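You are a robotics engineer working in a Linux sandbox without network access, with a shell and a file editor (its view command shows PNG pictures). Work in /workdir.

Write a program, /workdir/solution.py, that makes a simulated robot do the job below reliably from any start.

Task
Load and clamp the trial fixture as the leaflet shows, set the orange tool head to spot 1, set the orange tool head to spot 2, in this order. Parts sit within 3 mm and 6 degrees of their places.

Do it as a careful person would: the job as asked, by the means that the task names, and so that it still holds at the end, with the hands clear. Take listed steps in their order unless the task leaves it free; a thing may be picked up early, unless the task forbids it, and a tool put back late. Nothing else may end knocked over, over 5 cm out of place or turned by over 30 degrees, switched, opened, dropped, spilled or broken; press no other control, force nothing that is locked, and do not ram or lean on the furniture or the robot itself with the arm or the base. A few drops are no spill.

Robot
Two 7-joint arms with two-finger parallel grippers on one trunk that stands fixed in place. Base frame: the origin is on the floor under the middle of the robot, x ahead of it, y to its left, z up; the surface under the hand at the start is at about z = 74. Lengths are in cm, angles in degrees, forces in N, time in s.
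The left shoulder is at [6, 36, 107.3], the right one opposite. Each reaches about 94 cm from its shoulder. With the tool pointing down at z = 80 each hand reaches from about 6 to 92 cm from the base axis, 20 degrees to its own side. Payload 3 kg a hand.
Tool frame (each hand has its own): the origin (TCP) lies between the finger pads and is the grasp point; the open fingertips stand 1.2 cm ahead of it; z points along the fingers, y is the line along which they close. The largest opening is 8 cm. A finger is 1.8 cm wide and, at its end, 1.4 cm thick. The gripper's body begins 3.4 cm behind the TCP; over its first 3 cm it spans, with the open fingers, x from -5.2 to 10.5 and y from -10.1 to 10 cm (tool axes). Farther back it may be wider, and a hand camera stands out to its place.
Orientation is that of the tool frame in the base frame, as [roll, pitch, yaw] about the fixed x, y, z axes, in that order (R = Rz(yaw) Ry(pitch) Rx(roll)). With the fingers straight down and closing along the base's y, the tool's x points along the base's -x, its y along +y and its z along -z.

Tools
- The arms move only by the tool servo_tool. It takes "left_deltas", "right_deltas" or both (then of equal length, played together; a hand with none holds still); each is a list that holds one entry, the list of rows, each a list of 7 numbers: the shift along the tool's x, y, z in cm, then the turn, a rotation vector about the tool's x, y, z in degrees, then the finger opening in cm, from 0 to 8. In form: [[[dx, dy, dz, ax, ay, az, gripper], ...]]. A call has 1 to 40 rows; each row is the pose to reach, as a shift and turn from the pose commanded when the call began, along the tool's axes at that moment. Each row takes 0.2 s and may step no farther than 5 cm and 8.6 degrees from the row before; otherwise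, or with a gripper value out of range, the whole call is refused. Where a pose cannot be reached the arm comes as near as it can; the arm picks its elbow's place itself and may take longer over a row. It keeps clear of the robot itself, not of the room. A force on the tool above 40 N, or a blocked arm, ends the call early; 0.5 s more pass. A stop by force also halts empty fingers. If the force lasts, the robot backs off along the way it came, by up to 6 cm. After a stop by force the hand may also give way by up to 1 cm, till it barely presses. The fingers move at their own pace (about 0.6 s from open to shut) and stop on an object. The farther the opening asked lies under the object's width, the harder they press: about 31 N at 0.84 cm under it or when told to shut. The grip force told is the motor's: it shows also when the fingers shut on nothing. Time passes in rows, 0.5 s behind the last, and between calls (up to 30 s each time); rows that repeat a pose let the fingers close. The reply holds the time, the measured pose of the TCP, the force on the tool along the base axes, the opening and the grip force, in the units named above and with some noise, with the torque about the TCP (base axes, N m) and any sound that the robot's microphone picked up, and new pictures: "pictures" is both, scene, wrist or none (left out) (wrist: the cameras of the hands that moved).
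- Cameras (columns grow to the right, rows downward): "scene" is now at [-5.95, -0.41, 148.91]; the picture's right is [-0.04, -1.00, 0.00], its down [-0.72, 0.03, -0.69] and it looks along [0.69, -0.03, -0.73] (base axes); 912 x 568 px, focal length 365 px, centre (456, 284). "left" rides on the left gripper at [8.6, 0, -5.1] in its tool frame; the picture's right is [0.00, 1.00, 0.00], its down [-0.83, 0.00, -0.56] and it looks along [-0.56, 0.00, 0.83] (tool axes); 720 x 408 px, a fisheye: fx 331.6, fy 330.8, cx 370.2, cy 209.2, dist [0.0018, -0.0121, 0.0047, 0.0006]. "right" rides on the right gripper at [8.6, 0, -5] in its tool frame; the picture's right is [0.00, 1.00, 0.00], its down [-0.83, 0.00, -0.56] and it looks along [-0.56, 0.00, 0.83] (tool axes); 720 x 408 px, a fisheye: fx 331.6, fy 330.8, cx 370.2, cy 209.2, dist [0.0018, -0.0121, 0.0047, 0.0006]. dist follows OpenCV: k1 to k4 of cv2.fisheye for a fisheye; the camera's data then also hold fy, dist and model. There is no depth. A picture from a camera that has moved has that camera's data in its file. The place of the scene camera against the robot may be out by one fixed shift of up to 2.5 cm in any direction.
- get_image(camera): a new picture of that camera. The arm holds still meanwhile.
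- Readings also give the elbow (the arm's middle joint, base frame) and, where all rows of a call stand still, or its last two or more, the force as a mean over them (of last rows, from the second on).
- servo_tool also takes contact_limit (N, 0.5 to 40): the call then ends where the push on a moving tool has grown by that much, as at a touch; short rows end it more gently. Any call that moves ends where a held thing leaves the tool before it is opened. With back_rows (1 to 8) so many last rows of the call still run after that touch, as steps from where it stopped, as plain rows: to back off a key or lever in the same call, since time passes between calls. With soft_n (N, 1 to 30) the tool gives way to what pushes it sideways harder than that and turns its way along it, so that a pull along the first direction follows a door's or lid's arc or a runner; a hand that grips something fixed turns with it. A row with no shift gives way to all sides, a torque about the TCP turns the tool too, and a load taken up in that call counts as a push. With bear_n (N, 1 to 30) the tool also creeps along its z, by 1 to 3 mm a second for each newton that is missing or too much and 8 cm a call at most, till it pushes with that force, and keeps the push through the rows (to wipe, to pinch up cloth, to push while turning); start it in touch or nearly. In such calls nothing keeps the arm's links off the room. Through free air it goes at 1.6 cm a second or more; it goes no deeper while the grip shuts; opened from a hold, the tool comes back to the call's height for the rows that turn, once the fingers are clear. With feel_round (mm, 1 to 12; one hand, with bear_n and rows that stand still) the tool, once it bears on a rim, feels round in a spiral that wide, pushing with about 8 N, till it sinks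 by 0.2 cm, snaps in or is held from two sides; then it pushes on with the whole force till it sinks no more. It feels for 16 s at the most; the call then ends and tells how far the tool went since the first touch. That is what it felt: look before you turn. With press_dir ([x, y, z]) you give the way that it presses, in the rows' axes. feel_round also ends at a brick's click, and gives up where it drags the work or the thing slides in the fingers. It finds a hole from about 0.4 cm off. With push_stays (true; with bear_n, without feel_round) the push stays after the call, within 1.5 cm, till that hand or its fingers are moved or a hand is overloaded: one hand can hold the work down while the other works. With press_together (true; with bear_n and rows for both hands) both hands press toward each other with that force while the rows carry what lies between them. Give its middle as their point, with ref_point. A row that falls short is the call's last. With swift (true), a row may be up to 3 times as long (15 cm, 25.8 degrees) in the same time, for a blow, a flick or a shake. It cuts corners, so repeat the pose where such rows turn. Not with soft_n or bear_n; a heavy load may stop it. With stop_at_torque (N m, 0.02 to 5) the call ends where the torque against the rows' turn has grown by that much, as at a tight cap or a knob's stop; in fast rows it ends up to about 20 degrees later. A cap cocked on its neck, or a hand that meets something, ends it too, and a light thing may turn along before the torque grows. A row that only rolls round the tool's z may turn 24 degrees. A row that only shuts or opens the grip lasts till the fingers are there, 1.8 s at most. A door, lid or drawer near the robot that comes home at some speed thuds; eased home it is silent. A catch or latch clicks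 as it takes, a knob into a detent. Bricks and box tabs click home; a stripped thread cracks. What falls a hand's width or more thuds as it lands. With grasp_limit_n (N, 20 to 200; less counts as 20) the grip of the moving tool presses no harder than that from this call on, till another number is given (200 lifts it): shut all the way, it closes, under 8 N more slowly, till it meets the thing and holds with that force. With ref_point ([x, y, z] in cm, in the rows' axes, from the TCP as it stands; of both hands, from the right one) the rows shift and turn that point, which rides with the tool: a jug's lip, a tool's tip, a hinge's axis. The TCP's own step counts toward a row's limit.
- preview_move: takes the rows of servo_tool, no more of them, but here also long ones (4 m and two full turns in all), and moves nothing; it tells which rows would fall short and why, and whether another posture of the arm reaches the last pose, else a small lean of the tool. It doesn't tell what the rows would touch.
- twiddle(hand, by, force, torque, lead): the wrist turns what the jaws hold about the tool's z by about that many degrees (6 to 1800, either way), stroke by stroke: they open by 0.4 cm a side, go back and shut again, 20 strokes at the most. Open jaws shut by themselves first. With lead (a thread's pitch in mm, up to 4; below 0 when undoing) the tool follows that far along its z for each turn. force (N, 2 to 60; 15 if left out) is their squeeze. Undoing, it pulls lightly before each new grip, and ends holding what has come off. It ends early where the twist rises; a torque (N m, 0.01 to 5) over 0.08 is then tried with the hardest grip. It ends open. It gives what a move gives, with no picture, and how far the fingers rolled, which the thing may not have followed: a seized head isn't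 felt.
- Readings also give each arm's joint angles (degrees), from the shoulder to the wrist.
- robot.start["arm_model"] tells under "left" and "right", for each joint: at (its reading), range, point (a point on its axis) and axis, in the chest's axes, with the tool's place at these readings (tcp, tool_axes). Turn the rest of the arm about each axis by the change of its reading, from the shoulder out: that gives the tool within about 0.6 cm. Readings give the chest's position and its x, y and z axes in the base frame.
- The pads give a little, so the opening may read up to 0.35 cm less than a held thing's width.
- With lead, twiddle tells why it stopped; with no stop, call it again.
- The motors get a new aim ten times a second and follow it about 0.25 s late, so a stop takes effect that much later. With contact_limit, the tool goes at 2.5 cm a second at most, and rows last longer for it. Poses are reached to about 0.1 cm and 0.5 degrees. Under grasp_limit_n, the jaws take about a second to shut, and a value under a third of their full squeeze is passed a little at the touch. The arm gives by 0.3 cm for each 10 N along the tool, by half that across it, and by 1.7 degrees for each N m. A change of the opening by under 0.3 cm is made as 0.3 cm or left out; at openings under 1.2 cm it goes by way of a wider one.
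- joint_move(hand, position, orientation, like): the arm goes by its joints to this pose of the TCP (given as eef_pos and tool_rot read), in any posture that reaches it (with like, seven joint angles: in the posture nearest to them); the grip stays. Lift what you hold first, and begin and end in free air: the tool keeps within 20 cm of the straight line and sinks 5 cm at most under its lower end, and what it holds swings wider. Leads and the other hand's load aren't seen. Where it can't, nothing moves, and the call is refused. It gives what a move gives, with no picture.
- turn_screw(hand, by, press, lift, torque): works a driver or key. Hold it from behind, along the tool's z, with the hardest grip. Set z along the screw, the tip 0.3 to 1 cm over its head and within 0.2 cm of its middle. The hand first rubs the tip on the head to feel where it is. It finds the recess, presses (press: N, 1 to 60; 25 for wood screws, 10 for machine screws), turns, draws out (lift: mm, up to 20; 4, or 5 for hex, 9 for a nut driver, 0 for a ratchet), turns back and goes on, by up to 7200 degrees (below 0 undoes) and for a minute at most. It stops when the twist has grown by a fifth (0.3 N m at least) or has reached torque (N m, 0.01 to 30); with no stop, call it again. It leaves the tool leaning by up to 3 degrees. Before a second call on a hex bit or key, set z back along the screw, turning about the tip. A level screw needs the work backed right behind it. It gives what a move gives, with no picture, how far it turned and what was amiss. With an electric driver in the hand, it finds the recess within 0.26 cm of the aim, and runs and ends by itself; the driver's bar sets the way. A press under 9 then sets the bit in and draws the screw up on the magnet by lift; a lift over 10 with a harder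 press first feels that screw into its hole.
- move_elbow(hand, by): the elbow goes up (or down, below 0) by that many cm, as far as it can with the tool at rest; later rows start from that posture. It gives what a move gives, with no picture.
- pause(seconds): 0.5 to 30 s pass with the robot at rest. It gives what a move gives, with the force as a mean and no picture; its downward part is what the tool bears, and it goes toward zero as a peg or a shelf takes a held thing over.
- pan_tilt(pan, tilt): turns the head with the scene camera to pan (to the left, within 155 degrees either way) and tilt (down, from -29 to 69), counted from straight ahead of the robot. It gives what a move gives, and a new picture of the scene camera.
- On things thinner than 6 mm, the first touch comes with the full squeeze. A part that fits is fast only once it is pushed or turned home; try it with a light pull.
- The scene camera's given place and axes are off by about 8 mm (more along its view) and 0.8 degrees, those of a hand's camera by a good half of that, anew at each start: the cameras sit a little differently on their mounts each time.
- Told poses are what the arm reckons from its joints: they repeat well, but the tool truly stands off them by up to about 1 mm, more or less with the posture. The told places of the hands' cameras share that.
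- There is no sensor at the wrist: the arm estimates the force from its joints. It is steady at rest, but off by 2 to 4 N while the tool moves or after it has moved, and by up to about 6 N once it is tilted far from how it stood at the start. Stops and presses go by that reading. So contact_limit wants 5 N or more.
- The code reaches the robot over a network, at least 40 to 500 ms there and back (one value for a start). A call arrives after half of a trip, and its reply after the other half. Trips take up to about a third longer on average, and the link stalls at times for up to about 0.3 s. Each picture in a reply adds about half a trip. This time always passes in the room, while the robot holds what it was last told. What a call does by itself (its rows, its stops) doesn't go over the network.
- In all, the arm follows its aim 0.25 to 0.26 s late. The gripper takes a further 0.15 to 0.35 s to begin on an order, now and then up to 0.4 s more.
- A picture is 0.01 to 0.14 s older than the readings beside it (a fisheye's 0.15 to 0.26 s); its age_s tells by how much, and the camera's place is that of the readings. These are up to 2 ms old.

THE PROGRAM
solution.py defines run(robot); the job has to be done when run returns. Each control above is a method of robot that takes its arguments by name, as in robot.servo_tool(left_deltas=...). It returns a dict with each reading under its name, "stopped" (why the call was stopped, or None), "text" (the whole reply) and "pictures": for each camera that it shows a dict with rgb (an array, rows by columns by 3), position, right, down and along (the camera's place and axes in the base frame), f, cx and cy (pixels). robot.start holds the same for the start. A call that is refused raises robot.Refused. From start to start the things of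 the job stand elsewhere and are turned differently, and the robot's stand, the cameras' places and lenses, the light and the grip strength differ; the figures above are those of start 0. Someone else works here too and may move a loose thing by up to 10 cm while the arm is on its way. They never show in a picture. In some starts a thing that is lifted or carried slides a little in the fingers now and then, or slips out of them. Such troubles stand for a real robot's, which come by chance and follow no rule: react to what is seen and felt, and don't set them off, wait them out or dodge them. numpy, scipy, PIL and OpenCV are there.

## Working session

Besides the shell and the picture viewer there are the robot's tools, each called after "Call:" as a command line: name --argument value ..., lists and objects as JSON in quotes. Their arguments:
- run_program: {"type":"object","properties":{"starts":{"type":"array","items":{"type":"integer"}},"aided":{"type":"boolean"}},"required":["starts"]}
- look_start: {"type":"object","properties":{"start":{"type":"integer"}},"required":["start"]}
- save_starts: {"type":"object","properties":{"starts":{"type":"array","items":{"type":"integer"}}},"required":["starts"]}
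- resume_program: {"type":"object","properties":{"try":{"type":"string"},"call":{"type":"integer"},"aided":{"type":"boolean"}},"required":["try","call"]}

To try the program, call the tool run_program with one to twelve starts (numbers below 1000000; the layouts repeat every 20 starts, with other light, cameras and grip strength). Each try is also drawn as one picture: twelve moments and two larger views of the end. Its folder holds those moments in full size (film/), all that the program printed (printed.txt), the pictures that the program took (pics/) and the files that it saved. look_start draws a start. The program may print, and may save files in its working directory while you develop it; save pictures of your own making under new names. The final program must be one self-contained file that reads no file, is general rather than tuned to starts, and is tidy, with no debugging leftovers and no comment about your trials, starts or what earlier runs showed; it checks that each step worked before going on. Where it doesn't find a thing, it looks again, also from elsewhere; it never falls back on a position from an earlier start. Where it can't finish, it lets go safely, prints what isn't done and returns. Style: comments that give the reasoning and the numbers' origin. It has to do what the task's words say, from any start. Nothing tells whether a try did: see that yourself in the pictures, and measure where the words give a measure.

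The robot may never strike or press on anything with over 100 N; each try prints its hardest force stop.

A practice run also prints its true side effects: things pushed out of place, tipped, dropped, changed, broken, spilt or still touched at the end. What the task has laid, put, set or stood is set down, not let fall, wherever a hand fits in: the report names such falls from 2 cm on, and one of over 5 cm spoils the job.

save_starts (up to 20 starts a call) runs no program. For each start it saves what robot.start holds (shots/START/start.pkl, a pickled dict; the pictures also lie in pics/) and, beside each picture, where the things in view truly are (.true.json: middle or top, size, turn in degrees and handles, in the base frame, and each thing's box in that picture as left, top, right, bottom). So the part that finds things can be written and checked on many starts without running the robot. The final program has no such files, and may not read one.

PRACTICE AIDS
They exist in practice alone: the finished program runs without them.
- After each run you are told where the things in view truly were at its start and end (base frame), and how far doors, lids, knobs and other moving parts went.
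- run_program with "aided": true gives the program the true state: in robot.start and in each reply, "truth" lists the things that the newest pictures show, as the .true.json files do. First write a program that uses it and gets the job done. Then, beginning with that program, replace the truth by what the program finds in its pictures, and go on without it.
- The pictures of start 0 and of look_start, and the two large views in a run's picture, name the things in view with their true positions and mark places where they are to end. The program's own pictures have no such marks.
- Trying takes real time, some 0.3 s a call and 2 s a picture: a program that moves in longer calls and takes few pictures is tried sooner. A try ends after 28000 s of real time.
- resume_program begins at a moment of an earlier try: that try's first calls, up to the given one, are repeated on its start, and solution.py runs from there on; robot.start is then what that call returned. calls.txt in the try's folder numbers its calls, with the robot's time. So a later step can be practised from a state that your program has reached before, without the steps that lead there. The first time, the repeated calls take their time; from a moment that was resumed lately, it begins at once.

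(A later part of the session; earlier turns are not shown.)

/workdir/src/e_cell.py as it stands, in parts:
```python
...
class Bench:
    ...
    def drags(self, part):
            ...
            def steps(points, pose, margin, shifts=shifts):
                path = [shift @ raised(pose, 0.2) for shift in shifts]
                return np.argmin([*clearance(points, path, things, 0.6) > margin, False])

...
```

```bash
cd /workdir && sed -i 's/\[\*clearance(points, path, things, 0.6) > margin, False\]/[*(clearance(points, path, things, 0.6) > margin), False]/' src/e_cell.py && cat src/a_geom.py src/b_models.py src/c_vision.py
```

```text
"""Load and clamp the trial fixture, then set its tool head to spot 1 and to spot 2.

The leaflet's order: two locating pins (cone up) into the end blocks, the cross member (open
side up) over the pins, two seat brackets (upright at the back) over the studs, four weld nuts
over the studs, both toggle clamps shut.

Every thing is modelled as a few convex solids. The same models serve to find a thing (their
edges are fitted to the pictures) and to keep the hands clear of it. The fits leave about half a
millimetre of play, far less than the cameras' mounting errors, so the hand cameras are first
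calibrated on the fixture, and each part is aimed from one picture that shows both the held part
and its place. Lengths are in cm, angles in degrees, forces in N; poses are 4 x 4 matrices.
"""
import collections
import itertools

import cv2
import numpy as np
from scipy.spatial import ConvexHull
from scipy.spatial.transform import Rotation

TABLE_Z = 74.0  # the bench top, as the task gives it


class Failed(Exception):
    """A step did not work; the message says which."""


# --------------------------------------------------------------------------------- geometry

def frame(x=0.0, y=0.0, z=0.0, yaw=0.0, pitch=0.0, roll=0.0):
    pose = np.eye(4)
    pose[:3, :3] = Rotation.from_euler("xyz", [roll, pitch, yaw], degrees=True).as_matrix()
    pose[:3, 3] = x, y, z
    return pose


def twist(delta):
    """The pose given by a shift and a rotation vector."""
    pose = np.eye(4)
    pose[:3, :3] = cv2.Rodrigues(np.radians(np.asarray(delta[3:6], float)))[0]
    pose[:3, 3] = delta[:3]
    return pose


def untwist(pose):
    return np.r_[pose[:3, 3], Rotation.from_matrix(pose[:3, :3]).as_rotvec(degrees=True)]


inv = np.linalg.inv
norm = np.linalg.norm


def apply(pose, points):
    return np.asarray(points, float) @ pose[:3, :3].T + pose[:3, 3]


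def raised(pose, height):
    return frame(z=height) @ pose


def resting(pose, points):
    """The pose, shifted so that these points of its frame stand on the origin."""
    points = apply(pose, points)
    return frame(*-points.mean(0)[:2], -points[:, 2].min()) @ pose


def yaw_of(pose):
    """The heading of a pose, read from its y axis, which stays level when a thing pitches."""
    return np.degrees(np.arctan2(-pose[0, 1], pose[1, 1]))


def lean_of(pose):
    """The angle of a pose's z axis from upright."""
    return np.degrees(np.arccos(np.clip(pose[2, 2], -1, 1)))


def gap(a, b):
    """Distance and angle between two poses."""
    delta = untwist(inv(a) @ b)
    return norm(delta[:3]), norm(delta[3:])


def near(a, b, distance, angle):
    return bool(np.all(np.array(gap(a, b)) < (distance, angle)))


def box(xs, ys, zs):
    return np.array(list(itertools.product(xs, ys, zs)), float)


def circle(x, y, z, radius, sides=24, phase=0.0):
    angle = np.radians(phase + np.arange(sides) * 360 / sides)
    return np.c_[x + radius * np.cos(angle), y + radius * np.sin(angle), np.full(sides, z)]


def lathe(x, y, profile, sides=24, phase=0.0):
    """A round solid about a vertical axis, from (height, radius) pairs."""
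    return np.vstack([circle(x, y, z, radius, sides, phase) for z, radius in profile])


class Shape:
    """A union of convex solids, with closed lines (holes, paint) marked on their faces.

    A mark runs anticlockwise as seen from outside. Each row of `edges` is a short piece of an
    edge: its middle, its extent, and the normals of the two faces that meet there.
    """

    def __init__(self, solids, marks=(), spacing=0.3):
        edges, planes = [], []

        def sample(a, b, left, right):
            count = max(1, round(norm(b - a) / spacing))
            for k in range(count):
                edges.append(np.r_[a + (b - a) * (k + 0.5) / count, (b - a) / count, left, right])

        for corners in solids:
            hull = ConvexHull(corners)
            planes.append(np.unique(hull.equations.round(5) + 0.0, axis=0))
            normals = hull.equations[:, :3]
            for i, neighbours in enumerate(hull.neighbors):
                for j in neighbours:
                    if j > i and normals[i] @ normals[j] < 0.9999:
                        a, b = np.intersect1d(hull.simplices[i], hull.simplices[j])
                        sample(corners[a], corners[b], normals[i], normals[j])
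        solid_edges = len(edges)
        for line in marks:
            normal = np.cross(line[1] - line[0], line[2] - line[1])
            for a, b in zip(line, np.roll(line, -1, 0)):
                sample(a, b, normal / norm(normal), normal / norm(normal))
        self.solids, self.marks = solids, marks
        self.edges = np.array(edges)
        self.marked = np.arange(len(edges)) >= solid_edges
        # Faces that meet at under 32 degrees stand for a curved surface: only its outline shows.
        self.smooth = ((self.edges[:, 6:9] * self.edges[:, 9:]).sum(1) > 0.85) & ~self.marked
        self.planes = np.vstack(planes)
        self.first_plane = np.cumsum([0] + [len(p) for p in planes[:-1]])
        self.corners = np.vstack(solids)
        self.low, self.high = self.corners.min(0), self.corners.max(0)
        self.middle = (self.low + self.high) / 2

    def distance(self, points):
        """How far points lie outside the shape (a little too short off its corners)."""
        beyond = points @ self.planes[:, :3].T + self.planes[:, 3]
        return np.maximum.reduceat(beyond, self.first_plane, axis=1).min(1)

    def hides(self, eye, points):
        """Whether the line from each point to the eye passes through the shape."""
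        if ((np.minimum(eye, points.min(0)) > self.high)
                | (np.maximum(eye, points.max(0)) < self.low)).any():
            return np.zeros(len(points), bool)
        # Solids shrink by 0.3 mm here, so that they do not hide what lies on their own faces.
        start = points @ self.planes[:, :3].T + self.planes[:, 3] + 0.03
        rate = (eye - points) @ self.planes[:, :3].T + 1e-9
        crossing = -start / rate
        enter = np.maximum.reduceat(np.where(rate < 0, crossing, 0), self.first_plane, axis=1)
        leave = np.minimum.reduceat(np.where(rate > 0, crossing, 1), self.first_plane, axis=1)
        return (np.maximum(enter, 0) < np.minimum(leave, 1)).any(1)

    def skin(self, step):
        """Points about `step` apart all over the shape but for its holes, for clearance checks."""
        points = [corners.mean(0) for corners in self.solids]
        for corners in self.solids:
            for a, b, c in corners[ConvexHull(corners).simplices]:
                n = int(max(norm(b - a), norm(c - a), norm(c - b)) / step) + 1
                points += [a + (i * (b - a) + j * (c - a)) / n
                           for i in range(n + 1) for j in range(n + 1 - i)]
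        points = np.vstack([self.corners, points])
        for rim in self.marks:
            centre = rim.mean(0)
            points = points[norm((points - centre)[:, :2], axis=1) > norm(rim[0] - centre) + 0.2]
        return points[np.unique((points / step).round(), axis=0, return_index=True)[1]]


class Thing:
    def __init__(self, shape, pose):
        self.shape, self.pose = shape, pose

    @property
    def middle(self):
        return apply(self.pose, self.shape.middle)


def clearance(points, poses, things, enough=3.0, floor=TABLE_Z):
    """For each pose, how near the points come to the things or the bench (up to `enough`)."""
    points = np.array([apply(pose, points) for pose in poses])
    least = np.minimum(enough, points[..., 2] - floor)
    for thing in things:
        corners = apply(thing.pose, thing.shape.corners)
        close = np.ones(least.shape, bool)
        for axis, (low, high) in enumerate(zip(corners.min(0) - enough, corners.max(0) + enough)):
            close &= (points[..., axis] > low) & (points[..., axis] < high)
        if close.any():
            distance = thing.shape.distance(apply(inv(thing.pose), points[close]))
            least[close] = np.minimum(least[close], distance)
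    return least.min(1)

# ----------------------------------------------------------------------------------- models
# Sizes are measured from calibrated pictures. The fixture's frame lies on the bench under the
# middle of the copper bar: x towards the rail, y to the left along the bar.

BORES = (12.8, -12.8)            # y of the pins' bores
SPOTS = (6.5, -6.5)              # y of spots 1 and 2, and of the brackets and clamps
STUDS = (8.9, 4.1, -4.1, -8.9)   # y of the studs
PARK = 25.5                      # y of the parked tool head
PLATE_TOP, BLOCK_TOP, BAR_TOP, STUD_TOP = 1.6, 3.6, 3.9, 6.1
CLAMP_PIVOT = (-5.9, 6.6)        # x and z
CLAMP_OPEN = 85.0                # the lever's angle from upright when open

FIXTURE = Shape(
    [box((-8.0, 15.0), (-16.4, 29.4), (0, PLATE_TOP)),
     box((-2.15, 2.15), (-10.65, 10.65), (PLATE_TOP, BAR_TOP)),
     box((8.85, 11.15), (-12.45, 28.5), (PLATE_TOP, 3.5)),                        # rail
     box((14.0, 14.3), (-12.45, 28.5), (PLATE_TOP, 8.65))]                        # spot scale
    + [box((-2, 2), (y - 1.6, y + 1.6), (PLATE_TOP, BLOCK_TOP)) for y in BORES]
    + [lathe(0, y, [(BAR_TOP, 0.46), (5.5, 0.46), (STUD_TOP, 0.2)], 12) for y in STUDS]
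    + [box((-7.4, -4.4), (y - 2.4, y + 2.4), (PLATE_TOP, 1.9)) for y in SPOTS]    # clamp feet
    + [box((-7.1, -4.7), (y + side * 0.75, y + side * 1.05), (1.9, 7.3))          # clamp cheeks
       for y in SPOTS for side in (-1, 1)]
    + [lathe(-5.9, y + side * 1.7, [(1.9, 0.33), (2.2, 0.33)], 12)                # clamp bolts
       for y in SPOTS for side in (-1, 1)]
    + [lathe(x, y, [(PLATE_TOP, 0.53), (2.4, 0.53)], 12)                          # screw heads
       for x in (-6.4, 5.4) for y in (-14.8, 27.8)],
    [circle(0, y, BLOCK_TOP, 0.515) for y in BORES]
    + [np.array([[14, y + 0.65, 5.85], [14, y, 4.5], [14, y - 0.65, 5.85]]) for y in SPOTS],
    spacing=0.4)

# A shut clamp's lever about its pivot: arm, spindle, rubber foot, handle bar and red grip.
LEVER = Shape([box((-0.5, 4.9), (-0.6, 0.6), (-0.45, 0.45)),
               lathe(4.4, 0, [(-1.5, 0.25), (1.1, 0.25)], 12),
               lathe(4.4, 0, [(-2.0, 0.5), (-1.5, 0.5)], 12),
               box((-0.5, 0.5), (-0.4, 0.4), (0.45, 3.1)),
               lathe(0, 0, [(3.1, 0.8), (7.9, 0.8)], 16)], spacing=0.4)

# The tool head, with y = 0 at its middle: carriage, column, elbow, arm, head, tip and knob.
KNOB = (0.3, 17.4)  # x of the black knob, and the height at which it is held
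TOOL_HEAD = Shape([box((7.6, 12.4), (-2.6, 2.6), (2.0, 5.0)),
                   lathe(10, 0, [(5.0, 2.1), (13.0, 2.1)], 16),
                   apply(frame(10, 0, 13.6, roll=90), lathe(0, 0, [(-2.2, 2.2), (2.2, 2.2)], 16)),
                   apply(frame(0, 0, 13.5, pitch=90), lathe(0, 0, [(1.8, 1.2), (8.5, 1.5)], 16)),
                   lathe(KNOB[0], 0, [(11.0, 1.8), (14.9, 1.8)], 16),
                   lathe(KNOB[0], 0, [(6.7, 0.3), (7.2, 0.6), (11.0, 0.6)], 12),
                   lathe(KNOB[0], 0, [(14.9, 1.1), (18.9, 1.1)], 16)], spacing=0.5)

# The loose parts, each with its origin under its middle as it stands in the fixture.
PIN = Shape([lathe(0, 0, [(0, 0.48), (1.8, 0.48)]),
             lathe(0, 0, [(1.8, 0.88), (2.2, 0.88)]),
             lathe(0, 0, [(2.2, 0.59), (3.68, 0.59), (4.3, 0.25)])], spacing=0.2)

CROSS_MEMBER = Shape([box((-2.65, 2.65), (-14.5, 14.5), (0, 0.2)),
                      box((-2.8, -2.56), (-14.5, 14.5), (0, 1.63)),
                      box((2.56, 2.8), (-14.5, 14.5), (0, 1.63))],
                     [circle(0, y, 0.2, 0.65) for y in BORES + STUDS], spacing=0.5)

BRACKET = Shape([box((-2.1, 2.0), (-3.8, 3.8), (0, 0.25)),
                 np.vstack([box((1.97, 2.2), (-3.8, 3.8), (0, 2.4)),
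                            box((1.97, 2.2), (-2.4, 2.4), (4.03,))])],
                [circle(0, y, 0.25, 0.53) for y in (-2.4, 2.4)]
                + [circle(0.3, 0, 0.25, radius) for radius in (0.445, 0.72)])

NUT_HEIGHT = 0.95
NUT = Shape([lathe(0, 0, [(0, 1.097), (NUT_HEIGHT, 1.097)], 6)],  # 1.9 across the flats, along y
            [circle(0, 0, NUT_HEIGHT, 0.5, 16)], spacing=0.2)

BOARD_TOP, RIB_TOP = 1.7, 2.6
BOARD = Shape([box((-10, 10), (-6.2, 6.2), (0, BOARD_TOP))]
              + [box((-8, 2), (y - 0.55, y + 0.55), (BOARD_TOP, RIB_TOP)) for y in (-3, 3)],
              [circle(6.5, y, BOARD_TOP, 0.53) for y in (-3, 3)], spacing=0.5)

# The leaflet's stand: a card that leans back by 30 degrees.
LEAFLET = Shape([apply(frame(pitch=30), box((0, 0.2), (-21, 21), (0, 30.6)))], spacing=1.0)

# One finger, from its pad outwards along y (tip, then the flared root), in the tool's axes.
FINGER = Shape([box((-0.92, 0.92), (0, 1.4), (-0.55, 1.2)),
                np.vstack([box((-0.92, 0.92), (0.8, 1.6), (-0.45,)),
                           box((-1.1, 1.1), (1.2, 2.7), (-1.8, -3.6))])])

# The black pads of the wide open fingers as the hand's camera sees them.
PADS = Shape([box((-0.955, 0.955), (4.17 * side, 4.895 * side), (-0.47, 0.94))
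              for side in (-1, 1)], spacing=0.15)

# The gripper's housing, the box on its back, the camera with its stalk, and the wrist.
PALM = Shape([np.vstack([box((-1.8, 1.8), (-9.3, 9.3), (-3.4,)),
                         box((-2.0, 2.0), (-10.1, 10.1), (-4.5,)),
                         box((-3.1, 3.1), (-10.1, 10.1), (-10.5,))]),
              box((-5.2, -2.7), (-1.7, 1.7), (-8.5, -4.4)),
              apply(frame(9.0, 0, -6.3, pitch=-34), box((-1.3, 1.3), (-1.3, 1.3), (-1.6, 1.3))),
              apply(frame(5.3, 0, -8.0, pitch=-22), box((-2.8, 2.8), (-0.6, 0.6), (-0.6, 0.6))),
              lathe(0, 0, [(-10.5, 5.0), (-28, 6.0)], 12)])

PALM_SKIN, FINGER_SKIN = PALM.skin(1.1), FINGER.skin(0.6)


def fingers(pose, width):
    return [Thing(FINGER, pose @ frame(yaw=yaw) @ frame(y=width / 2)) for yaw in (0, 180)]


def finger_points(width):
    return np.vstack([apply(finger.pose, FINGER_SKIN) for finger in fingers(np.eye(4), width)])


def tool(x, y, z, yaw=0.0, tilt=0.0):
    """A tool pose. At yaw 0 the fingers close along y and the camera is on the robot's side.

    Tilt raises the camera, which looks straight down at 34 degrees.
    """
    return frame(x, y, z, yaw, tilt) @ np.diag([-1.0, 1.0, -1.0, 1.0])


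class Grasp:
    """A way to hold a part: the tool's pose in the part's frame, and the part's width there."""

    def __init__(self, pose, width, cost=0.0):
        self.pose, self.width, self.cost = pose, width, cost

    def opening(self, skew=0):
        """The opening to take it or let go of it. A tilted finger spans 2.8 cm of a skew wall."""
        return min(8.0, self.width + 1.4 + 2.8 * np.tan(np.radians(abs(skew))))


def pinch(x, y, tips, yaw, tilt, width, cost=0.0):
    """The grasp whose fingertips come down to the height `tips`. Upright ones are preferred."""
    lean = np.radians(abs(tilt))
    return Grasp(tool(x, y, tips + 1.2 * np.cos(lean) + 0.9 * np.sin(lean), yaw, tilt), width,
                 cost + lean * (1 if tilt > 0 else 3))
< truncated lines 325-392 >
..., 1, 0.3)

# ----------------------------------------------------------------------------------- vision

# Colours as (log R/G, log G/B), which shade does not change. A camera's colour cast shifts them
# all alike, so it is read off the bench's wood.
WOOD = np.array([0.28, 0.39])
GREY = np.array([0.0, 0.0])
MAROON = np.array([0.55, 0.05])


def sample(image, pixels):
    """The image's values at pixel positions of shape (rows, columns, 2); zero outside it."""
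    pixels = pixels.astype(np.float32)
    return cv2.remap(image, pixels[..., 0], pixels[..., 1], cv2.INTER_LINEAR)


def camera_pose(picture):
    u, _, vt = np.linalg.svd(np.transpose([picture[k] for k in ("right", "down", "along")]))
    pose = frame(*picture["position"])
    pose[:3, :3] = u @ vt
    return pose


class View:
    """A picture with its camera. `screens` are the things in front of the lens (the fingers)."""

    def __init__(self, picture, pose, screens=()):
        self.pose = pose
        self.screens = list(screens)
        self.focal = np.array([picture["f"], picture.get("fy", picture["f"])])
        self.centre = np.array([picture["cx"], picture["cy"]])
        self.fisheye = picture["dist"] if picture.get("model") == "fisheye" else None
        rgb = np.asarray(picture["rgb"], np.float32)
        self.image = cv2.GaussianBlur(rgb, (0, 0), 0.7)
        rows, columns = np.indices(rgb.shape[:2])
        self.valid = np.zeros(rgb.shape[:2], np.float32)
        self.valid[3:-3, 3:-3] = 1
        if self.fisheye is not None:  # the lens's image circle ends at about 61 degrees
            radius = np.hypot(columns - self.centre[0], rows - self.centre[1])
            self.valid[radius > 1.05 * self.focal[0]] = 0
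        dx = cv2.Sobel(self.image, -1, 1, 0, scale=1 / 8)
        dy = cv2.Sobel(self.image, -1, 0, 1, scale=1 / 8)
        xx, yy, xy = (dx * dx).mean(2), (dy * dy).mean(2), (dx * dy).mean(2)
        # Most of a picture is flat, so the median slope measures the grain.
        self.grain = max(0.5, float(np.sqrt(np.median((xx + yy)[self.valid > 0]))))
        # The edge field: direction as a doubled angle, length near 1 on any clear edge.
        field = np.dstack([xx - yy, 2 * xy]) / (xx + yy + (3 * self.grain) ** 2)[..., None]
        self._fields = {0: field * self.valid[..., None]}
        self._chroma = None

    def project(self, points, camera=None):
        local = apply(inv(self.pose if camera is None else camera), points)
        radius = norm(local[..., :2], axis=-1) + 1e-9
        if self.fisheye is None:
            scale = 1 / np.maximum(local[..., 2], 1e-3)
        else:
            angle = np.arctan2(radius, local[..., 2])
            scale = angle * np.polyval([*self.fisheye[::-1], 1], angle ** 2) / radius
        return self.centre + self.focal * local[..., :2] * scale[..., None]

    def sees(self, points, things=()):
        seen = sample(self.valid, self.project(points)[None])[0] > 0.99
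        for thing in [*self.screens, *things]:
            if seen.any():
                back = inv(thing.pose)
                seen[seen] = ~thing.shape.hides(apply(back, self.pose[:3, 3]),
                                                apply(back, points[seen]))
        return seen

    def outline(self, shape, pose, things=()):
        """The pieces of a shape's edges that show in this picture, in the shape's frame."""
        edges = shape.edges
        to_eye = apply(inv(pose), self.pose[:3, 3]) - edges[:, :3]
        left, right = (to_eye * edges[:, 6:9]).sum(1) > 0, (to_eye * edges[:, 9:]).sum(1) > 0
        edges = edges[np.where(shape.smooth, left ^ right, left | right)]
        return edges[self.sees(apply(pose, edges[:, :3]), [Thing(shape, pose), *things]), :6]

    def trace(self, edges, pose):
        """Where pieces of edge fall: pixels, normals, and weights (less when under 3 px long)."""
        pixels = self.project(apply(pose, edges[:, :3]))
        along = self.project(apply(pose, edges[:, :3] + 0.01 * edges[:, 3:6])) - pixels
        length = norm(along, axis=1) + 1e-12
        normals = np.c_[along[:, 1], -along[:, 0]] / length[:, None]
        return pixels, normals, np.minimum(1, 100 * length / 3)

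    def support(self, pixels, normals, blur=0):
        """From -1 to 1: whether the picture has edges with these normals at these pixels."""
        if blur not in self._fields:
            # Blurring spreads an edge that is some 4 px wide; the gain restores its height.
            self._fields[blur] = (cv2.GaussianBlur(self._fields[0], (0, 0), blur)
                                  * np.float32(np.hypot(1, blur / 2)))
        doubled = np.c_[normals[:, 0] ** 2 - normals[:, 1] ** 2, 2 * normals.prod(1)]
        return (sample(self._fields[blur], pixels) * doubled).sum(-1)

    def nearest_edges(self, pixels, normals, reach):
        """For each pixel the best edge along its normal, near and strong, and a weight for it."""
        steps = np.arange(-2 * reach - 1.5, 2 * reach + 1.6, 0.5)
        line = pixels[:, None] + steps[:, None] * normals[:, None]
        aside = normals[:, None, ::-1] * [1, -1]
        profile = sum(sample(self.image, line + k * aside) for k in (-1, 0, 1)) / 3
        slope = np.sqrt(((profile[:, 2:] - profile[:, :-2]) ** 2).mean(2))
        before, here, after, steps = slope[:, :-2], slope[:, 1:-1], slope[:, 2:], steps[2:-2]
        clear = here ** 2 / (here ** 2 + (3 * self.grain) ** 2) * (here >= before) * (here > after)
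        best = (clear * np.sqrt(here) * np.exp(-0.5 * (steps / reach) ** 2)).argmax(1)
        before, here, after, clear = (a[np.arange(len(best)), best]
                                      for a in (before, here, after, clear))
        peak = np.clip(0.25 * (after - before) / (2 * here - before - after + 1e-6), -0.25, 0.25)
        return pixels + (steps[best] + peak)[:, None] * normals, clear

    @property
    def chroma(self):
        if self._chroma is None:
            logs = np.log(cv2.GaussianBlur(self.image, (0, 0), 0.8) + 4)
            chroma = logs[..., :2] - logs[..., 1:]
            lit = chroma[::3, ::3][self.image[::3, ::3, 0] > 60]
            wood = WOOD
            for window in (0.2, 0.15, 0.1):
                near = lit[norm(lit - wood, axis=1) < window]
                if len(near) > 0.05 * len(lit):
                    wood = np.median(near, axis=0)
            self._chroma = (chroma - wood + WOOD).astype(np.float32)
        return self._chroma

    def likeness(self, colour):
        """From 0 to 1 for each pixel: this colour rather than the other two."""
        share = np.ones(self.valid.shape, np.float32)
        for other in (WOOD, GREY, MAROON):
            if other is not colour:
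                way = (self.chroma - other) @ (colour - other) / norm(colour - other) ** 2
                # Bright steel mirrors the bench, so half the way to grey already counts in full.
                share = np.minimum(share, np.clip((way - 0.2) / 0.3, 0, 1))
        return share.astype(np.float32)

    def uncovered(self, things):
        """1 where the picture shows something other than these things or the fingers."""
        mask = self.valid.copy()
        for thing in [*self.screens, *things]:
            for corners in thing.shape.solids:
                # The lens bends straight edges: take the outline in a flat projection first.
                local = apply(inv(self.pose) @ thing.pose, corners)
                flat = local[:, :2] / np.maximum(local[:, 2:], 0.5)
                ring = local[cv2.convexHull(flat.astype(np.float32), returnPoints=False)[:, 0]]
                ring[:, 2] = np.maximum(ring[:, 2], 0.5)
                ring = np.linspace(ring, np.roll(ring, -1, 0), 12, axis=1).reshape(-1, 3)
                cv2.fillPoly(mask, [self.project(ring, np.eye(4)).round().astype(np.int32)], 0)
        return cv2.erode(mask, np.ones((5, 5), np.uint8))


def agreement(shape, pose, views, things=(), crosswise=False):
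    """How well the pictures bear out a shape's edges: about 0.7 where it is, 0 where it isn't.

    With `crosswise`, edges that run along the shape's y axis are left out.
    """
    total, count = 0.0, 8.0  # the start value keeps a glimpse of a few edges from counting much
    for view in views:
        edges = view.outline(shape, pose, things)
        if crosswise:
            edges = edges[abs(edges[:, 4]) < 0.9 * norm(edges[:, 3:], axis=1)]
        if len(edges):
            pixels, normals, weights = view.trace(edges, pose)
            total += view.support(pixels[None], normals)[0] @ weights
            count += weights.sum()
    return total / count


def best_views(views, shape, pose, things, count):
    """The pictures that show most of a shape from nearest, of those that show a fair part."""
    points = apply(pose, shape.edges[::1 + len(shape.edges) // 25, :3])
    shares = [view.sees(points, things).mean() for view in views]
    merits = [share ** 2 / norm(view.pose[:3, 3] - pose[:3, 3])
              for view, share in zip(views, shares)]
    fair = 0.1 if shape is LEAFLET else 0.3  # pictures of the bench show only the leaflet's foot
    return [views[k] for k in np.argsort(merits)[::-1][:count] if shares[k] > fair]


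def scan(shape, poses, views, things, span, step, axes=np.eye(3)[:2]):
    """Slide a shape from each pose over a grid along two axes, and return where it fits best."""
    line = np.arange(-round(span / step), round(span / step) + 1) * step
    shifts = np.array(list(itertools.product(line, line)))
    scores = []
    for pose in poses:
        total, count = np.zeros(len(shifts)), 8.0
        for view in views:
            edges = view.outline(shape, pose, things)
            edges = edges[::1 + len(edges) // 300]
            if len(edges):
                pixels, normals, weights = view.trace(edges, pose)
                points = apply(pose, edges[:, :3])
                rates = np.array([view.project(points + a / 2) - view.project(points - a / 2)
                                  for a in axes])
                blur = int(min(6, 0.5 * step * np.median(norm(rates, axis=2).max(0))))
                shifted = pixels + np.tensordot(shifts, rates, 1)
                total += view.support(shifted, normals, blur) @ weights
                count += weights.sum()
        scores.append(total / count)
    start, shift = np.unravel_index(np.argmax(scores), np.shape(scores))
    return frame(*shifts[shift] @ axes) @ poses[start]


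def fit(shape, views, model, spread, things=(), reaches=(3, 2, 1.2, 1)):
    """Fit parameters so that a shape's edges fall on the pictures' edges.

    model(x) gives the shape's pose and each view's camera pose; `spread` is how far each
    parameter is expected to lie from zero, which holds those that the pictures leave open.
    """
    spread = np.asarray(spread, float)
    x = np.zeros(len(spread))
    stored = [view.pose for view in views]
    outlines = None
    for reach in reaches:
        pose, cameras = model(x)
        for view, camera in zip(views, cameras):
            view.pose = camera
        if outlines is None or reach >= 2:
            outlines = [view.outline(shape, pose, things) for view in views]
        matches = []
        for k, (view, edges) in enumerate(zip(views, outlines)):
            if len(edges):
                pixels, normals, weights = view.trace(edges, pose)
                found, clear = view.nearest_edges(pixels, normals, reach)
                # Errors along an edge go together: a picture counts as 60 points good to 0.5 px.
                weights = weights * clear * 4 * min(1, 60 / weights.sum())
                matches.append((k, edges[:, :3], found, normals, weights))
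        if not matches:
            break

        def misses(values):
            pose, cameras = model(values)
            return np.concatenate([
                ((views[k].project(apply(pose, points), cameras[k]) - found) * normals).sum(1)
                for k, points, found, normals, _ in matches])

        miss = misses(x)
        slopes = np.array([misses(x + 0.01 * unit) - miss for unit in np.eye(len(x))]).T / 0.01
        weights = np.concatenate([match[4] for match in matches])
        change = np.zeros(len(x))
        for scale in (1.5, 1, 0.7, 0.5, 0.5):  # outliers count less and less
            robust = weights / (1 + ((miss + slopes @ change) / (scale * reach)) ** 2)
            change = -np.linalg.solve(slopes.T * robust @ slopes + np.diag(spread ** -2),
                                      slopes.T @ (robust * miss) + x / spread ** 2)
        x = x + change
    for view, camera in zip(views, stored):
        view.pose = camera
    return x


def refine(shape, pose, views, spread, things=(), about=None, reaches=(3, 2, 1.2, 1)):
    """Fit a shape's pose. `spread` holds shifts and turns in the frame `about`."""
    about = frame(*apply(pose, shape.middle)) if about is None else about
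    local, cameras = inv(about) @ pose, [view.pose for view in views]

    def model(x):
        return about @ twist(x) @ local, cameras

    return model(fit(shape, views, model, spread, things, reaches))[0]


def plan_view(views, things, colour, centre, half, step):
    """A map from above of where a level plane shows a colour (1), others (-1) or nothing (0)."""
    line = np.arange(-half, half + step / 2, step)
    grid = np.stack(np.meshgrid(line, line, [0], indexing="ij"), -1)[:, :, 0] + centre
    total, count = np.zeros(grid.shape[:2]), 1e-9
    for view in views:
        pixels = view.project(grid)
        seen = sample(view.uncovered(things), pixels) / norm(grid - view.pose[:3, 3], axis=2) ** 3
        total += seen * (2 * sample(view.likeness(colour), pixels) - 1)
        count += seen
    return total / count, grid


def patches(views, things, colour, size, centre, half, count):
    """Poses of the best rectangles of a colour and size that have another colour round them."""
    size = size[:2]
    step = np.clip(min(size) / 8, 0.2, 1.0)
    image, grid = plan_view(views, things, colour, centre, half, step)
    rim = max(0.8, 2 * step)
    reach = int((norm(size) / 2 + rim) / step) + 1
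    x, y = np.mgrid[-reach:reach + 1, -reach:reach + 1] * step
    yaws = np.arange(0, 180, np.clip(120 / max(size), 3, 20))
    scores = []
    for yaw in np.radians(yaws):
        beyond = np.maximum(abs(x * np.cos(yaw) + y * np.sin(yaw)) - size[0] / 2,
                            abs(y * np.cos(yaw) - x * np.sin(yaw)) - size[1] / 2)
        inside, around = beyond <= 0, (beyond > 0.2) & (beyond <= rim + 0.2)
        scores.append(cv2.filter2D(image, -1, inside / inside.sum() - 0.7 * around / around.sum()))
    best, turn = np.max(scores, 0), np.argmax(scores, 0)
    found = []
    while len(found) < count and best.max() > 0:  # bare bench scores -0.3, a perfect patch 1.7
        at = np.unravel_index(best.argmax(), best.shape)
        found.append(frame(*grid[at], yaw=yaws[turn[at]]))
        best[norm(grid - grid[at], axis=2) < max(1.8, min(size) / 2)] = 0
    return found
```

```bash
cd /workdir && cat src/d_hand.py src/f_job.py
```

```text
# ------------------------------------------------------------------------------------ hands

TOUCH = 6  # the lightest touch that the arm tells from the error of its force reading


class Hand:
    """One arm with its gripper and camera."""

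    def __init__(self, robot, name):
        self.robot, self.name = robot, name
        self.side = 1 if name == "left" else -1
        self.home = tool(40, 56 * self.side, 106)  # out of the other arm's way, above all things
        self.part, self.grasp = None, None         # what it holds, and how it took it
        self.hold = None                           # the part's pose in the tool's frame
        self.knocks = []                           # the poses at which it has met something
        model = robot.start["arm_model"][name]
        chest = frame(*robot.start["chest position"])
        chest[:3, :3] = np.transpose(robot.start["chest axes"])
        self.pivots = apply(chest, model["point"])
        self.axes = np.array(model["axis"]) @ chest[:3, :3].T
        self.model_angles, self.limits = np.array(model["at"]), np.transpose(model["range"])
        self.read(robot.start)
        self.model_pose = self.pose
        self.opening = 8.0
        self.eye = inv(self.pose) @ camera_pose(robot.start["pictures"][name])

    def read(self, reply):
        self.pose = frame(*reply[self.name + "_eef_pos"], *reply[self.name + "_tool_rot"][::-1])
        self.width = reply[self.name + "_grip_width"]
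        self.angles = np.array(reply[self.name + "_joint angles"])
        self.reply = reply

    def polar(self, pose):
        """Distance and bearing from the shoulder, and about what the last joint must read."""
        x, y = pose[:2, 3] - self.pivots[0, :2]
        bearing = np.degrees(np.arctan2(y, x))
        seam = self.limits[:, 6].mean() - 180  # the middle of what the last joint cannot reach
        return np.hypot(x, y), bearing, (self.side * (yaw_of(pose) - bearing) - seam) % 360 + seam

    def strain(self, pose):
        """A cost that grows towards the limits of the arm's reach and of its wrist."""
        distance, _, wrist = self.polar(pose)
        return ((distance - 54) / 22) ** 4 + ((wrist + 25) / 120) ** 2

    def links(self, angles):
        """A point on each joint's axis, the axes, and the tool's pose, at these joint angles."""
        link, pivots, axes = np.eye(4), [], []
        for pivot, axis, turn in zip(self.pivots, self.axes, angles - self.model_angles):
            pivots.append(apply(link, pivot))
            axes.append(link[:3, :3] @ axis)
            joint = twist([0, 0, 0, *axis * turn])
            joint[:3, 3] = pivot - apply(joint, pivot)
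            link = link @ joint
        return pivots, axes, link @ self.model_pose

    def posture(self, pose):
        """Joint angles that reach a pose with the elbow up and with room to spare, or None."""
        distance, bearing, wrist = self.polar(pose)
        if norm(apply(pose, [0, 0, -20.7]) - self.pivots[0]) > 80:  # the wrist is out of reach
            return None
        angles = np.array([-self.side * bearing, np.interp(distance, (30, 60, 80), (5, 30, 65)), 0,
                           np.interp(distance, (30, 60, 80), (165, 115, 55)), 0, 30, wrist])
        for _ in range(30):  # damped Newton steps
            pivots, axes, now = self.links(angles)
            miss = np.r_[pose[:3, 3] - now[:3, 3], untwist(pose @ inv(now))[3:]]
            if norm(miss) < 0.1:
                # The arm will not straighten its elbow beyond 48 degrees, and it swings the elbow
                # out when the wrist comes within 15 degrees of a limit.
                fits = ((angles > self.limits[0] + [10, 10, 10, 46, 15, 15, 15])
                        & (angles < self.limits[1] - [10, 10, 10, 4, 15, 15, 15]))
                return angles if fits.all() else None
            rates = np.c_[np.radians(np.cross(axes, now[:3, 3] - pivots)), axes].T
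            step = rates.T @ np.linalg.solve(rates @ rates.T + 1e-3 * np.eye(6), miss)
            angles = angles + step * min(1, 15 / abs(step).max())
        return None

    def reaches(self, *poses):
        """Whether the arm can take these poses. It keeps away from where it has met something."""
        return all(self.posture(pose) is not None
                   and not any(near(pose, knock, 6, 25) for knock in self.knocks) for pose in poses)

    def line(self, start, end, step):
        """Poses from start to end, turning the way round that the wrist's range allows."""
        (_, bearing0, wrist0), (_, bearing1, wrist1) = self.polar(start), self.polar(end)
        turn = bearing1 - bearing0 + self.side * (wrist1 - wrist0)
        lean = untwist(inv(frame(yaw=turn) @ start) @ end)[3:]
        shift = end[:3, 3] - start[:3, 3]
        count = max(norm(shift) / step, (abs(turn) + norm(lean)) / 8)
        # Half steps at both ends start and stop the load gently.
        shares = np.cumsum([0.5] + [1] * int(count) + [0.5] if count > 0.5 else [1])
        poses = []
        for share in shares / shares[-1]:
            poses.append(frame(yaw=turn * share) @ start @ twist([0, 0, 0, *lean * share]))
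            poses[-1][:3, 3] = start[:3, 3] + shift * share
        return poses

    def bend(self, start, end):
        """Corners from start to end that stay within reach, and the poses along that way.

        A tilted tool swings the wrist outwards as it turns, so the way may have to bend inwards.
        """
        straight = [start, *self.line(start, end, 2.5)]
        if self.reaches(start, end) and not self.reaches(*straight[::2]):
            middle = straight[len(straight) // 2]
            distance, bearing, _ = self.polar(middle)
            for radius in np.linspace(distance, 45, 5)[1:]:
                via = frame(*apply(frame(yaw=bearing), [radius - distance, 0, 0])) @ middle
                path = [start, *self.line(start, via, 2.5), *self.line(via, end, 2.5)]
                if self.reaches(*path[::2]):
                    return [start, via, end], path
        return [start, end], straight

    def servo(self, poses, **options):
        back = inv(self.pose)
        rows = [[*untwist(back @ pose).tolist(), float(self.opening)] for pose in poses]
        self.read(self.robot.servo_tool(**{self.name + "_deltas": [rows]}, **options))

    def move(self, *corners, step=4.5, **options):
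        """Go straight from corner to corner; a stop or a shortfall raises Failed."""
        poses = [self.pose]
        for corner in corners:
            if len(poses) == 1 or max(gap(poses[-1], corner)) > 0.05:
                poses += self.line(poses[-1], corner, step) + [corner]  # the arm lags by a row
        while len(poses) > 1:
            count = 1  # a call takes 40 rows, and a rotation vector is plain up to half a turn
            while count < min(40, len(poses) - 1) and gap(poses[0], poses[count])[1] < 160:
                count += 1
            self.servo(poses[1:count + 1], **options)
            poses = poses[count:]
            distance, angle = gap(self.pose, poses[0])
            stop = self.reply["stopped"]
            if stop and ("force" in stop or "blocked" in stop):
                self.knocks.append(self.pose)
            if stop or distance > 1.0 or angle > 4:
                raise Failed(stop or f"the {self.name} arm fell short of its goal")
            if len(poses) > 1:
                poses.insert(0, self.pose)

    def lower(self, pose, step):
        """Go towards a pose till something is touched. Returns how much height is left."""
        self.servo(self.line(self.pose, pose, step)[:40], contact_limit=TOUCH)
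        return self.pose[2, 3] - pose[2, 3]

    def press(self, poses, **options):
        """Go through poses while bearing straight down."""
        self.servo(poses, press_dir=(-self.pose[2, :3]).tolist(), **options)

    def set_fingers(self, opening, lift=0.0):
        self.opening = opening
        self.servo([raised(self.pose, lift)] * 3)

    def view(self):
        """A picture from the hand's camera, after a still row that lets the arm come to rest."""
        self.servo([self.pose], pictures="wrist")
        return View(self.reply["pictures"][self.name], self.pose @ self.eye,
                    fingers(self.pose, self.width))

    def points(self):
        """Points all over the hand and what it holds, in the tool's frame."""
        held = [apply(self.hold, self.part.kind.skin)] if self.part else []
        return np.vstack([PALM_SKIN, finger_points(max(self.opening, self.width)), *held])

    def holds(self):
        return self.part is not None and self.width > 0.4 * self.grasp.width


# ---------------------------------------------------------------------------------- the job

class Job(Survey):
    """The steps of the task. Each checks its own result and raises Failed if that is amiss."""

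    def __init__(self, robot):
        super().__init__(robot)
        self.tried = []  # the stances taken so far: after a setback, another is preferred

    def prepare(self):
        self.spot_fixture()
        self.overview = self.survey()

    def fixture_in(self, view, place, *held):
        """The fixture's pose as one picture has it, which takes in the arm's error just there."""
        return refine(FIXTURE, self.origin, [view], [0.1, 0.1, 0.06, 0.04, 0.04, 0.1],
                      [*self.things(FIXTURE), *held], about=place)

    def options(self, part, at_goal, fans=((0,), (-16, 16), (-48, -32, 32, 48))):
        """Ways to pick a part up: cost, part, hand, grasp and stance.

        Each time that the part will have to be set down on its way costs 100.
        """
        kind, options = part.kind, []
        if lean_of(part.pose) < 8:
            skews = (0, -12, 12, -24, 24, -36, 36) if kind is BRACKETS else (0,)
            for key, stance in self.stances(part, part.pose, kind.grasps, skews).items():
                options.append((stance.cost + at_goal.get(key, [100])[0], part, *key, stance))
        for turns in fans:
            for key, stance in self.pinches(part, turns).items() if not options else ():
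                stands = footing(kind, inv(key[1].pose)) is not None
                options.append((stance.cost + (100 if stands else 200), part, *key, stance))
        return options

    def dislodge(self, part):
        """Draw a part that no grasp fits out of its corner, if that can be done; then forget it."""
        def merit(drag):
            moved = Part(part.kind, drag[2] @ part.pose)
            costs = [option[0] for option in self.options(moved, {}, [(0,)])]
            return norm(drag[2][:3, 3]) - min(costs, default=300)

        self.forget(part)
        best = max(self.drags(part), key=merit, default=None) if part.kind.small else None
        if best:
            hand, pose, shift = best
            dbg('drag', hand.name, pose[:3, 3], pose[:3, 2], shift[:3, 3], merit(best))
            self.approach(hand, raised(pose, 3), 0)
            hand.lower(raised(pose, -0.5), 0.3)
            hand.press(hand.line(hand.pose, shift @ hand.pose, 0.5), bear_n=7)
            hand.move(raised(hand.pose, 1.5), step=1)
            self.lost[part.kind][0] = shift @ part.pose

    def choose(self, kind, goal):
        """The best option to serve a goal. A part that fell on the fixture is taken first."""
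        at_goal = self.stances(Part(kind, goal), goal, kind.grasps)
        parts = [part for part in self.loose if part.kind is kind]
        in_the_way = [part for part in parts if part.pose[2, 3] > TABLE_Z + 1 and
                      FIXTURE.distance(apply(inv(self.origin), [part.pose[:3, 3]]))[0] < 1.5]
        options = [option for part in in_the_way or parts for option in self.options(part, at_goal)]
        if not options:
            for part in in_the_way or parts:
                self.dislodge(part)
            raise Failed(f"no {kind.name} is found where a hand can take it")
        best = min(options, key=lambda option: option[0] + 3 * sum(
            near(option[-1].pose, pose, 0.5, 8) for pose in self.tried))
        self.tried.append(best[-1].pose)
        dbg('choose', kind.name, best[0], best[2].name, best[3].pose[:3, 3], best[4].pose[:3, 3], 'yaw', yaw_of(best[4].pose), 'tilt', np.degrees(np.arcsin(best[4].pose[2, 0])), best[4].opening)
        return best[1:]

    def pick(self, part, hand, grasp, stance):
        seen = Part(part.kind, part.pose)
        self.approach(hand, backed(stance.pose, stance.way, 7), stance.opening)

        def aim(span):
            if not self.confirm(part, [hand.view()], span):
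                raise Failed(f"the {part.kind.name} is no longer where it was")
            turn = untwist(part.pose @ inv(seen.pose))[5]
            return frame(*part.middle[:2], yaw=turn) @ frame(*-seen.middle[:2]) @ stance.pose

        # Someone may move the part at any time, so it is measured again up to the last moment.
        hand.move(backed(aim(1.2), stance.way, 2), step=2)
        pose = aim(0.4)
        left = hand.lower(pose, 0.5)
        if left < 0.3:
            hand.set_fingers(0)
        play = 0.3 if grasp in part.kind.grasps else 0.6  # a fallen part may stay a little askew
        if left >= 0.3 or not -min(play, 0.6 * grasp.width) < hand.width - grasp.width < play:
            hand.set_fingers(stance.opening)
            hand.move(backed(pose, stance.way, 2), backed(pose, stance.way, 7), step=1.5)
            self.forget(part)
            raise Failed(f"the {part.kind.name} did not come between the fingers as it should")
        self.loose.remove(part)
        # The pads centre the part and square it up; along them it stays where it was.
        drift = untwist(inv(hand.pose) @ pose) * [1, 0, 1, 0, 1, 0]
        hand.part, hand.grasp, hand.hold = part, grasp, twist(drift) @ inv(grasp.pose)
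        hand.move(backed(hand.pose, UP, 0), step=0.6)
        if stance.way is not UP:
            hand.move(backed(pose, stance.way, 7), step=1)

    def measure_hold(self, hand):
        """See how the part sits in the fingers, where it can slide and swivel between the pads."""
        view, part = hand.view(), hand.part
        if not hand.holds():
            raise Failed(f"the {part.kind.name} has slipped out")
        kind, shape, views = part.kind, part.shape, [view]
        same = refine(shape, hand.pose @ hand.hold, views, [0.03, 0.03, 0.03, 0.2, 0.2, 0.3],
                      about=hand.pose)
        # A part slides down by its weight. Of a small one, a single picture cannot tell a slide
        # along the line of sight, so only large ones are also searched for along the pads.
        plumb = tool(*hand.pose[:3, 3], yaw_of(hand.pose))
        along = 0.15 if kind.small else 1
        starts = [hand.pose @ frame(pitch=swivel) @ hand.hold for swivel in range(-24, 25, 4)]
        slid = scan(shape, starts, views, [], 1.2, 0.08, (plumb[:3, [0, 2]] * [along, 1]).T)
        slid = refine(shape, slid, views, [0.2 * along, 0.03, 0.2, 0.2, 3, 0.3], about=plumb)
        scores = [agreement(shape, pose, views) for pose in (same, slid)]
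        dbg('hold same', untwist(inv(hand.pose) @ same @ inv(hand.hold)), scores[0], 'slid', untwist(inv(hand.pose) @ slid @ inv(hand.hold)), scores[1])
        part.pose = slid if scores[1] > scores[0] + 0.08 else same  # more freedom always gains a bit
        if agreement(shape, part.pose, views, crosswise=kind is MEMBERS) < 0.6 * kind.proof:
            self.set_aside(hand)
            raise Failed(f"the {kind.name} is not made out between the fingers")
        hand.hold = inv(hand.pose) @ part.pose
        return view

    def stance_at(self, hand, goal):
        """The tool pose that brings the held part to a goal, or None."""
        # Of the grasps for fallen parts, only those on a flat wall hold one square enough.
        if hand.grasp not in hand.part.kind.grasps and (hand.part.kind.small or hand.width > 6):
            return None
        grasp = Grasp(inv(hand.hold), hand.grasp.width)
        stance = self.stances(hand.part, goal, [grasp]).get((hand, grasp))
        return stance.pose if stance else None

    def release(self, hand):
        """Let go of the held part, which counts as lost till it is seen again."""
        hand.part.pose = hand.pose @ hand.hold
        self.forget(hand.part)
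        hand.part = None
        hand.set_fingers(hand.grasp.opening(), lift=0.2)  # which takes the push off the fingertips
        hand.move(raised(hand.pose, 1), raised(hand.pose, 5.8), step=2)

    def take_up(self):
        """Sort out what a setback has left in the hands. Returns the hand that holds a part."""
        for hand in self.hands:
            if hand.part and not hand.holds():
                self.forget(Part(hand.part.kind, hand.pose @ hand.hold))
                hand.part = None
            elif hand.part and hand.reply["stopped"] and clearance(
                    hand.part.kind.skin, [hand.pose @ hand.hold], self.things())[0] < 0.5:
                self.release(hand)  # it has caught on something, which is not to be forced
        return next((hand for hand in self.hands if hand.part), None)

    def free_places(self, kind):
        """Points on bare bench with room for a part and a hand, those in easiest reach first."""
        radius = min(5, norm(kind.size[:2]) / 2)
        wood, grid = plan_view(self.overview, self.things(), WOOD, self.origin[:3, 3], 50, 1)
        # Closing the gaps counts in the places where parts lay when the pictures were taken.
        bench = cv2.morphologyEx((wood > 0.3).astype(np.uint8), cv2.MORPH_CLOSE, np.ones((9, 9)))
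        inside = cv2.distanceTransform(bench, cv2.DIST_L2, 3) > radius + 4
        places = [frame(*point[:2], TABLE_Z) for point in grid[::3, ::3][inside[::3, ::3]]]
        ring = np.vstack([circle(0, 0, 1, r, 16) for r in np.arange(0, radius + 4.5)])
        room = clearance(ring, places, self.things()) if places else []
        return sorted((place for place, free in zip(places, room) if free > 0.95),
                      key=lambda place: max(abs(hand.polar(place)[0] - 45) for hand in self.hands))

    def set_aside(self, hand, goal=None):
        """Set the held part on the bench, where and as a new grasp best takes it to the goal.

        If the hand cannot tilt far enough to stand it up, it is laid down as it lay before.
        """
        part, kind = hand.part, hand.part.kind
        at_goal = {} if goal is None else self.stances(part, goal, kind.grasps)
        over = footing(kind, hand.hold)
        stands = over is not None
        if not stands:
            over = resting(hand.pose, apply(hand.hold, part.shape.corners))
        things, options = self.things(), []
        for place, yaw in itertools.product(self.free_places(kind)[:60:3], range(0, 360, 30)):
            pose = place @ frame(yaw=yaw) @ over
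            lies = pose @ hand.hold
            if (clearance(kind.skin, [lies], things, floor=0)[0] > 2
                    and elbow_room(pose, 7, things) > 0.3 and self.gets_to(hand, pose)):
                if stands:
                    lies = frame(*lies[:2, 3], TABLE_Z, yaw_of(lies))
                onward = [option[0] for option in self.options(Part(kind, lies), at_goal, [(0,)])]
                options.append((min(onward, default=300) + hand.strain(pose), pose, lies))
                if len(options) > 40 or options[-1][0] < 3 + len(options) / 4 or goal is None:
                    break
        if not options:
            raise Failed(f"there is no room to set the {kind.name} down")
        _, pose, lies = min(options, key=lambda option: option[0])
        dbg('aside', _, pose[:3, 3], yaw_of(pose), lean_of(pose @ hand.hold), len(options))
        self.travel(hand, raised(pose, 3))
        hand.move(raised(pose, 1), step=1.5)
        hand.lower(raised(pose, -0.1), 0.15)
        self.release(hand)
        if hand.grasp in kind.grasps:  # then it stands just where it was put
            self.loose.append(Part(kind, lies))

    def insert(self, hand, seat, stance):
        """Aim the held part at its seat and lower it home."""
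        part = hand.part
        seat = inv(self.origin) @ stance @ hand.hold  # the same seat, turned as the hand has it
        self.travel(hand, raised(stance, 4))
        for width in (3, 5, 7):
            for _ in range(3):
                view = self.measure_hold(hand)
                stance = self.fixture_in(view, self.origin @ seat, part) @ seat @ inv(hand.hold)
                dbg('aim', stance[:3, 3], *gap(hand.pose, raised(stance, 4)))
                if near(hand.pose, raised(stance, 4), 0.5, 3):
                    break
                hand.move(raised(stance, 4), step=1)
            hand.move(raised(stance, 2.5), step=0.8)
            left = hand.lower(raised(stance, -0.1), 0.25)
            if left > 0.3 and hand.holds():
                hand.press([hand.pose] * 3, bear_n=10, feel_round=width)
                left = hand.pose[2, 3] - stance[2, 3]
            dbg('left', left, hand.pose[:3, 3] - stance[:3, 3])
            if left < 0.3 or not hand.holds():
                self.release(hand)
                return
            hand.move(raised(hand.pose, 4 - left), step=0.8)
        self.set_aside(hand)
        raise Failed(f"the {part.kind.name} does not go home")

    def check_seat(self, kind, seat, views):
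        """Count a part as loaded if a picture shows it within 3 mm and 6 degrees of its seat."""
        for view in views:
            goal = self.fixture_in(view, self.origin @ seat) @ seat
            _, pose = self.match(kind, [goal], [view], self.things(), 0.12, SEATED)
            score = agreement(kind.shape, pose, [view], self.things())
            dbg('seat', untwist(inv(goal) @ pose), score)
            if score > kind.proof and near(goal, pose, 0.3, 6):
                self.loaded.append(Part(kind, self.origin @ seat))
                del self.lost[kind][0]
                return True
        return False

    def load(self, kind, seat):
        """Bring one part into its seat, carrying on from wherever the last attempt broke off."""
        goal = self.origin @ seat
        for _ in range(4):  # a part may need to be set down to change the grasp or the hand
            hand = self.take_up()
            if hand is None:
                if self.missing(kind):
                    fell_near = any(norm((pose - goal)[:2, 3]) < 4 for pose in self.lost[kind][:1])
                    if fell_near and self.check_seat(kind, seat, self.look_around(goal[:3, 3], 18)):
                        return
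                    self.search(kind)
                part, hand, grasp, stance = self.choose(kind, goal)
                self.pick(part, hand, grasp, stance)
            stance = self.stance_at(hand, goal)
            if stance is None:
                self.set_aside(hand, goal)
                continue
            self.insert(hand, seat, stance)
            views = itertools.chain([hand.view()], self.look_around(goal[:3, 3], 18))
            if not self.check_seat(kind, seat, views):
                raise Failed(f"the {kind.name} is not seen in its seat")
            return
        raise Failed(f"no grasp takes the {kind.name} to its seat")

    def hand_for(self, path):
        able = [hand for hand in self.hands if hand.reaches(*path)]
        if not able:
            raise Failed("it is out of reach")
        return min(able, key=lambda hand: max(map(hand.strain, path)))

    def take_hold(self, hand, pose, width):
        """Come down on a handle of this width and grip it."""
        self.approach(hand, raised(pose, 4), width + 2)
        if hand.lower(pose, 0.5) < 0.5:
            hand.set_fingers(0)
        if abs(hand.width - width) > 0.4:
            self.let_go(hand, width)
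            raise Failed("the fingers missed the handle")

    def let_go(self, hand, width):
        hand.set_fingers(width + 2)
        hand.move(raised(hand.pose, 6), step=2)

    def shut_clamp(self, y):
        """Pinch the red grip 6.8 cm from the pivot and swing it up, a little past its catch."""
        # The grip swivels between the pads, so the hand need only follow a part of the turn.
        arc = [tool(*apply(self.lever(y, angle), [0, 0, 6.8]), yaw_of(self.origin), 25 - 0.3 * angle)
               for angle in np.linspace(self.clamps[y], -2, 20)]
        hand = self.hand_for(arc[::6])
        self.take_hold(hand, arc[0], 1.6)
        hand.servo(arc + arc[-1:])
        self.let_go(hand, 1.6)
        self.clamps[y] = 0
        views = [self.look(hand, self.lever(y, 0)[:3, 3], 22, -50 * hand.side, 5)]
        scores = {angle: agreement(LEVER, self.lever(y, angle), views, self.things(LEVER))
                  for angle in range(0, 90, 2)}
        self.clamps[y] = max(scores, key=scores.get)
        dbg('clamp', self.clamps[y], np.array(list(scores.values()))[:8])
        if self.clamps[y] > 2:
            raise Failed("the clamp is not shut")

    def set_head(self, y):
        """Slide the tool head by its knob into the detent of a spot, and leave it there."""
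        start, end = (self.origin @ tool(KNOB[0], at, KNOB[1]) for at in (self.head, y))
        hand = self.hand_for([start, end])
        self.take_hold(hand, start, 2.2)
        hand.servo(hand.line(hand.pose, end, 1.0) + [end] * 2)
        self.head = apply(inv(self.origin), hand.pose[:3, 3])[1]
        self.let_go(hand, 2.2)
        view = self.look(hand, apply(self.origin, [2, self.head, 8]), 26, yaw_of(self.origin), -5)
        origin = self.fixture_in(view, self.origin @ frame(y=y))
        pose = refine(TOOL_HEAD, origin @ frame(y=self.head), [view],
                      [0.01, 0.5, 0.01, 0.01, 0.01, 0.01], self.things(TOOL_HEAD), about=origin,
                      reaches=(8, 5, 3, 2, 1.2))
        dbg('head', self.head, apply(inv(origin), pose[:3, 3])[1], agreement(TOOL_HEAD, pose, [view]))
        self.head = apply(inv(origin), pose[:3, 3])[1]
        if abs(self.head - y) > 0.25:
            raise Failed(f"the tool head stands {abs(self.head - y):.1f} cm off the spot")

    def withdraw(self):
        """Set down whatever is still held, and take the hands clear."""
        holder = self.take_up()
        if holder:
            self.set_aside(holder)
        for hand in self.hands:
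            if hand.opening == 0:
                self.let_go(hand, min(hand.width, 6))
        self.park(*self.hands)


def attempt(robot, name, step, *arguments):
    """Try a step several times: parts get moved, slide and slip. Returns whether it worked."""
    for _ in range(6):
        try:
            step(*arguments)
            return True
        except (Failed, robot.Refused) as setback:
            print(f"{name}: {setback}")
    return False


def run(robot):
    job = Job(robot)
    steps = [("find the fixture and the parts", job.prepare)]
    for kind in (PINS, MEMBERS, BRACKETS, NUTS):
        steps += [(f"load {kind.name} {number}", job.load, kind, seat)
                  for number, seat in enumerate(kind.seats, 1)]
    steps += [(f"shut clamp {number}", job.shut_clamp, y) for number, y in enumerate(SPOTS, 1)]
    steps += [(f"set the tool head to spot {number}", job.set_head, y)
              for number, y in enumerate(SPOTS, 1)]
    while steps and attempt(robot, *steps[0]):
        del steps[0]
    attempt(robot, "take the hands clear", job.withdraw)
    print("Not done: " + ", ".join(step[0] for step in steps) if steps else "The job is done.")
```

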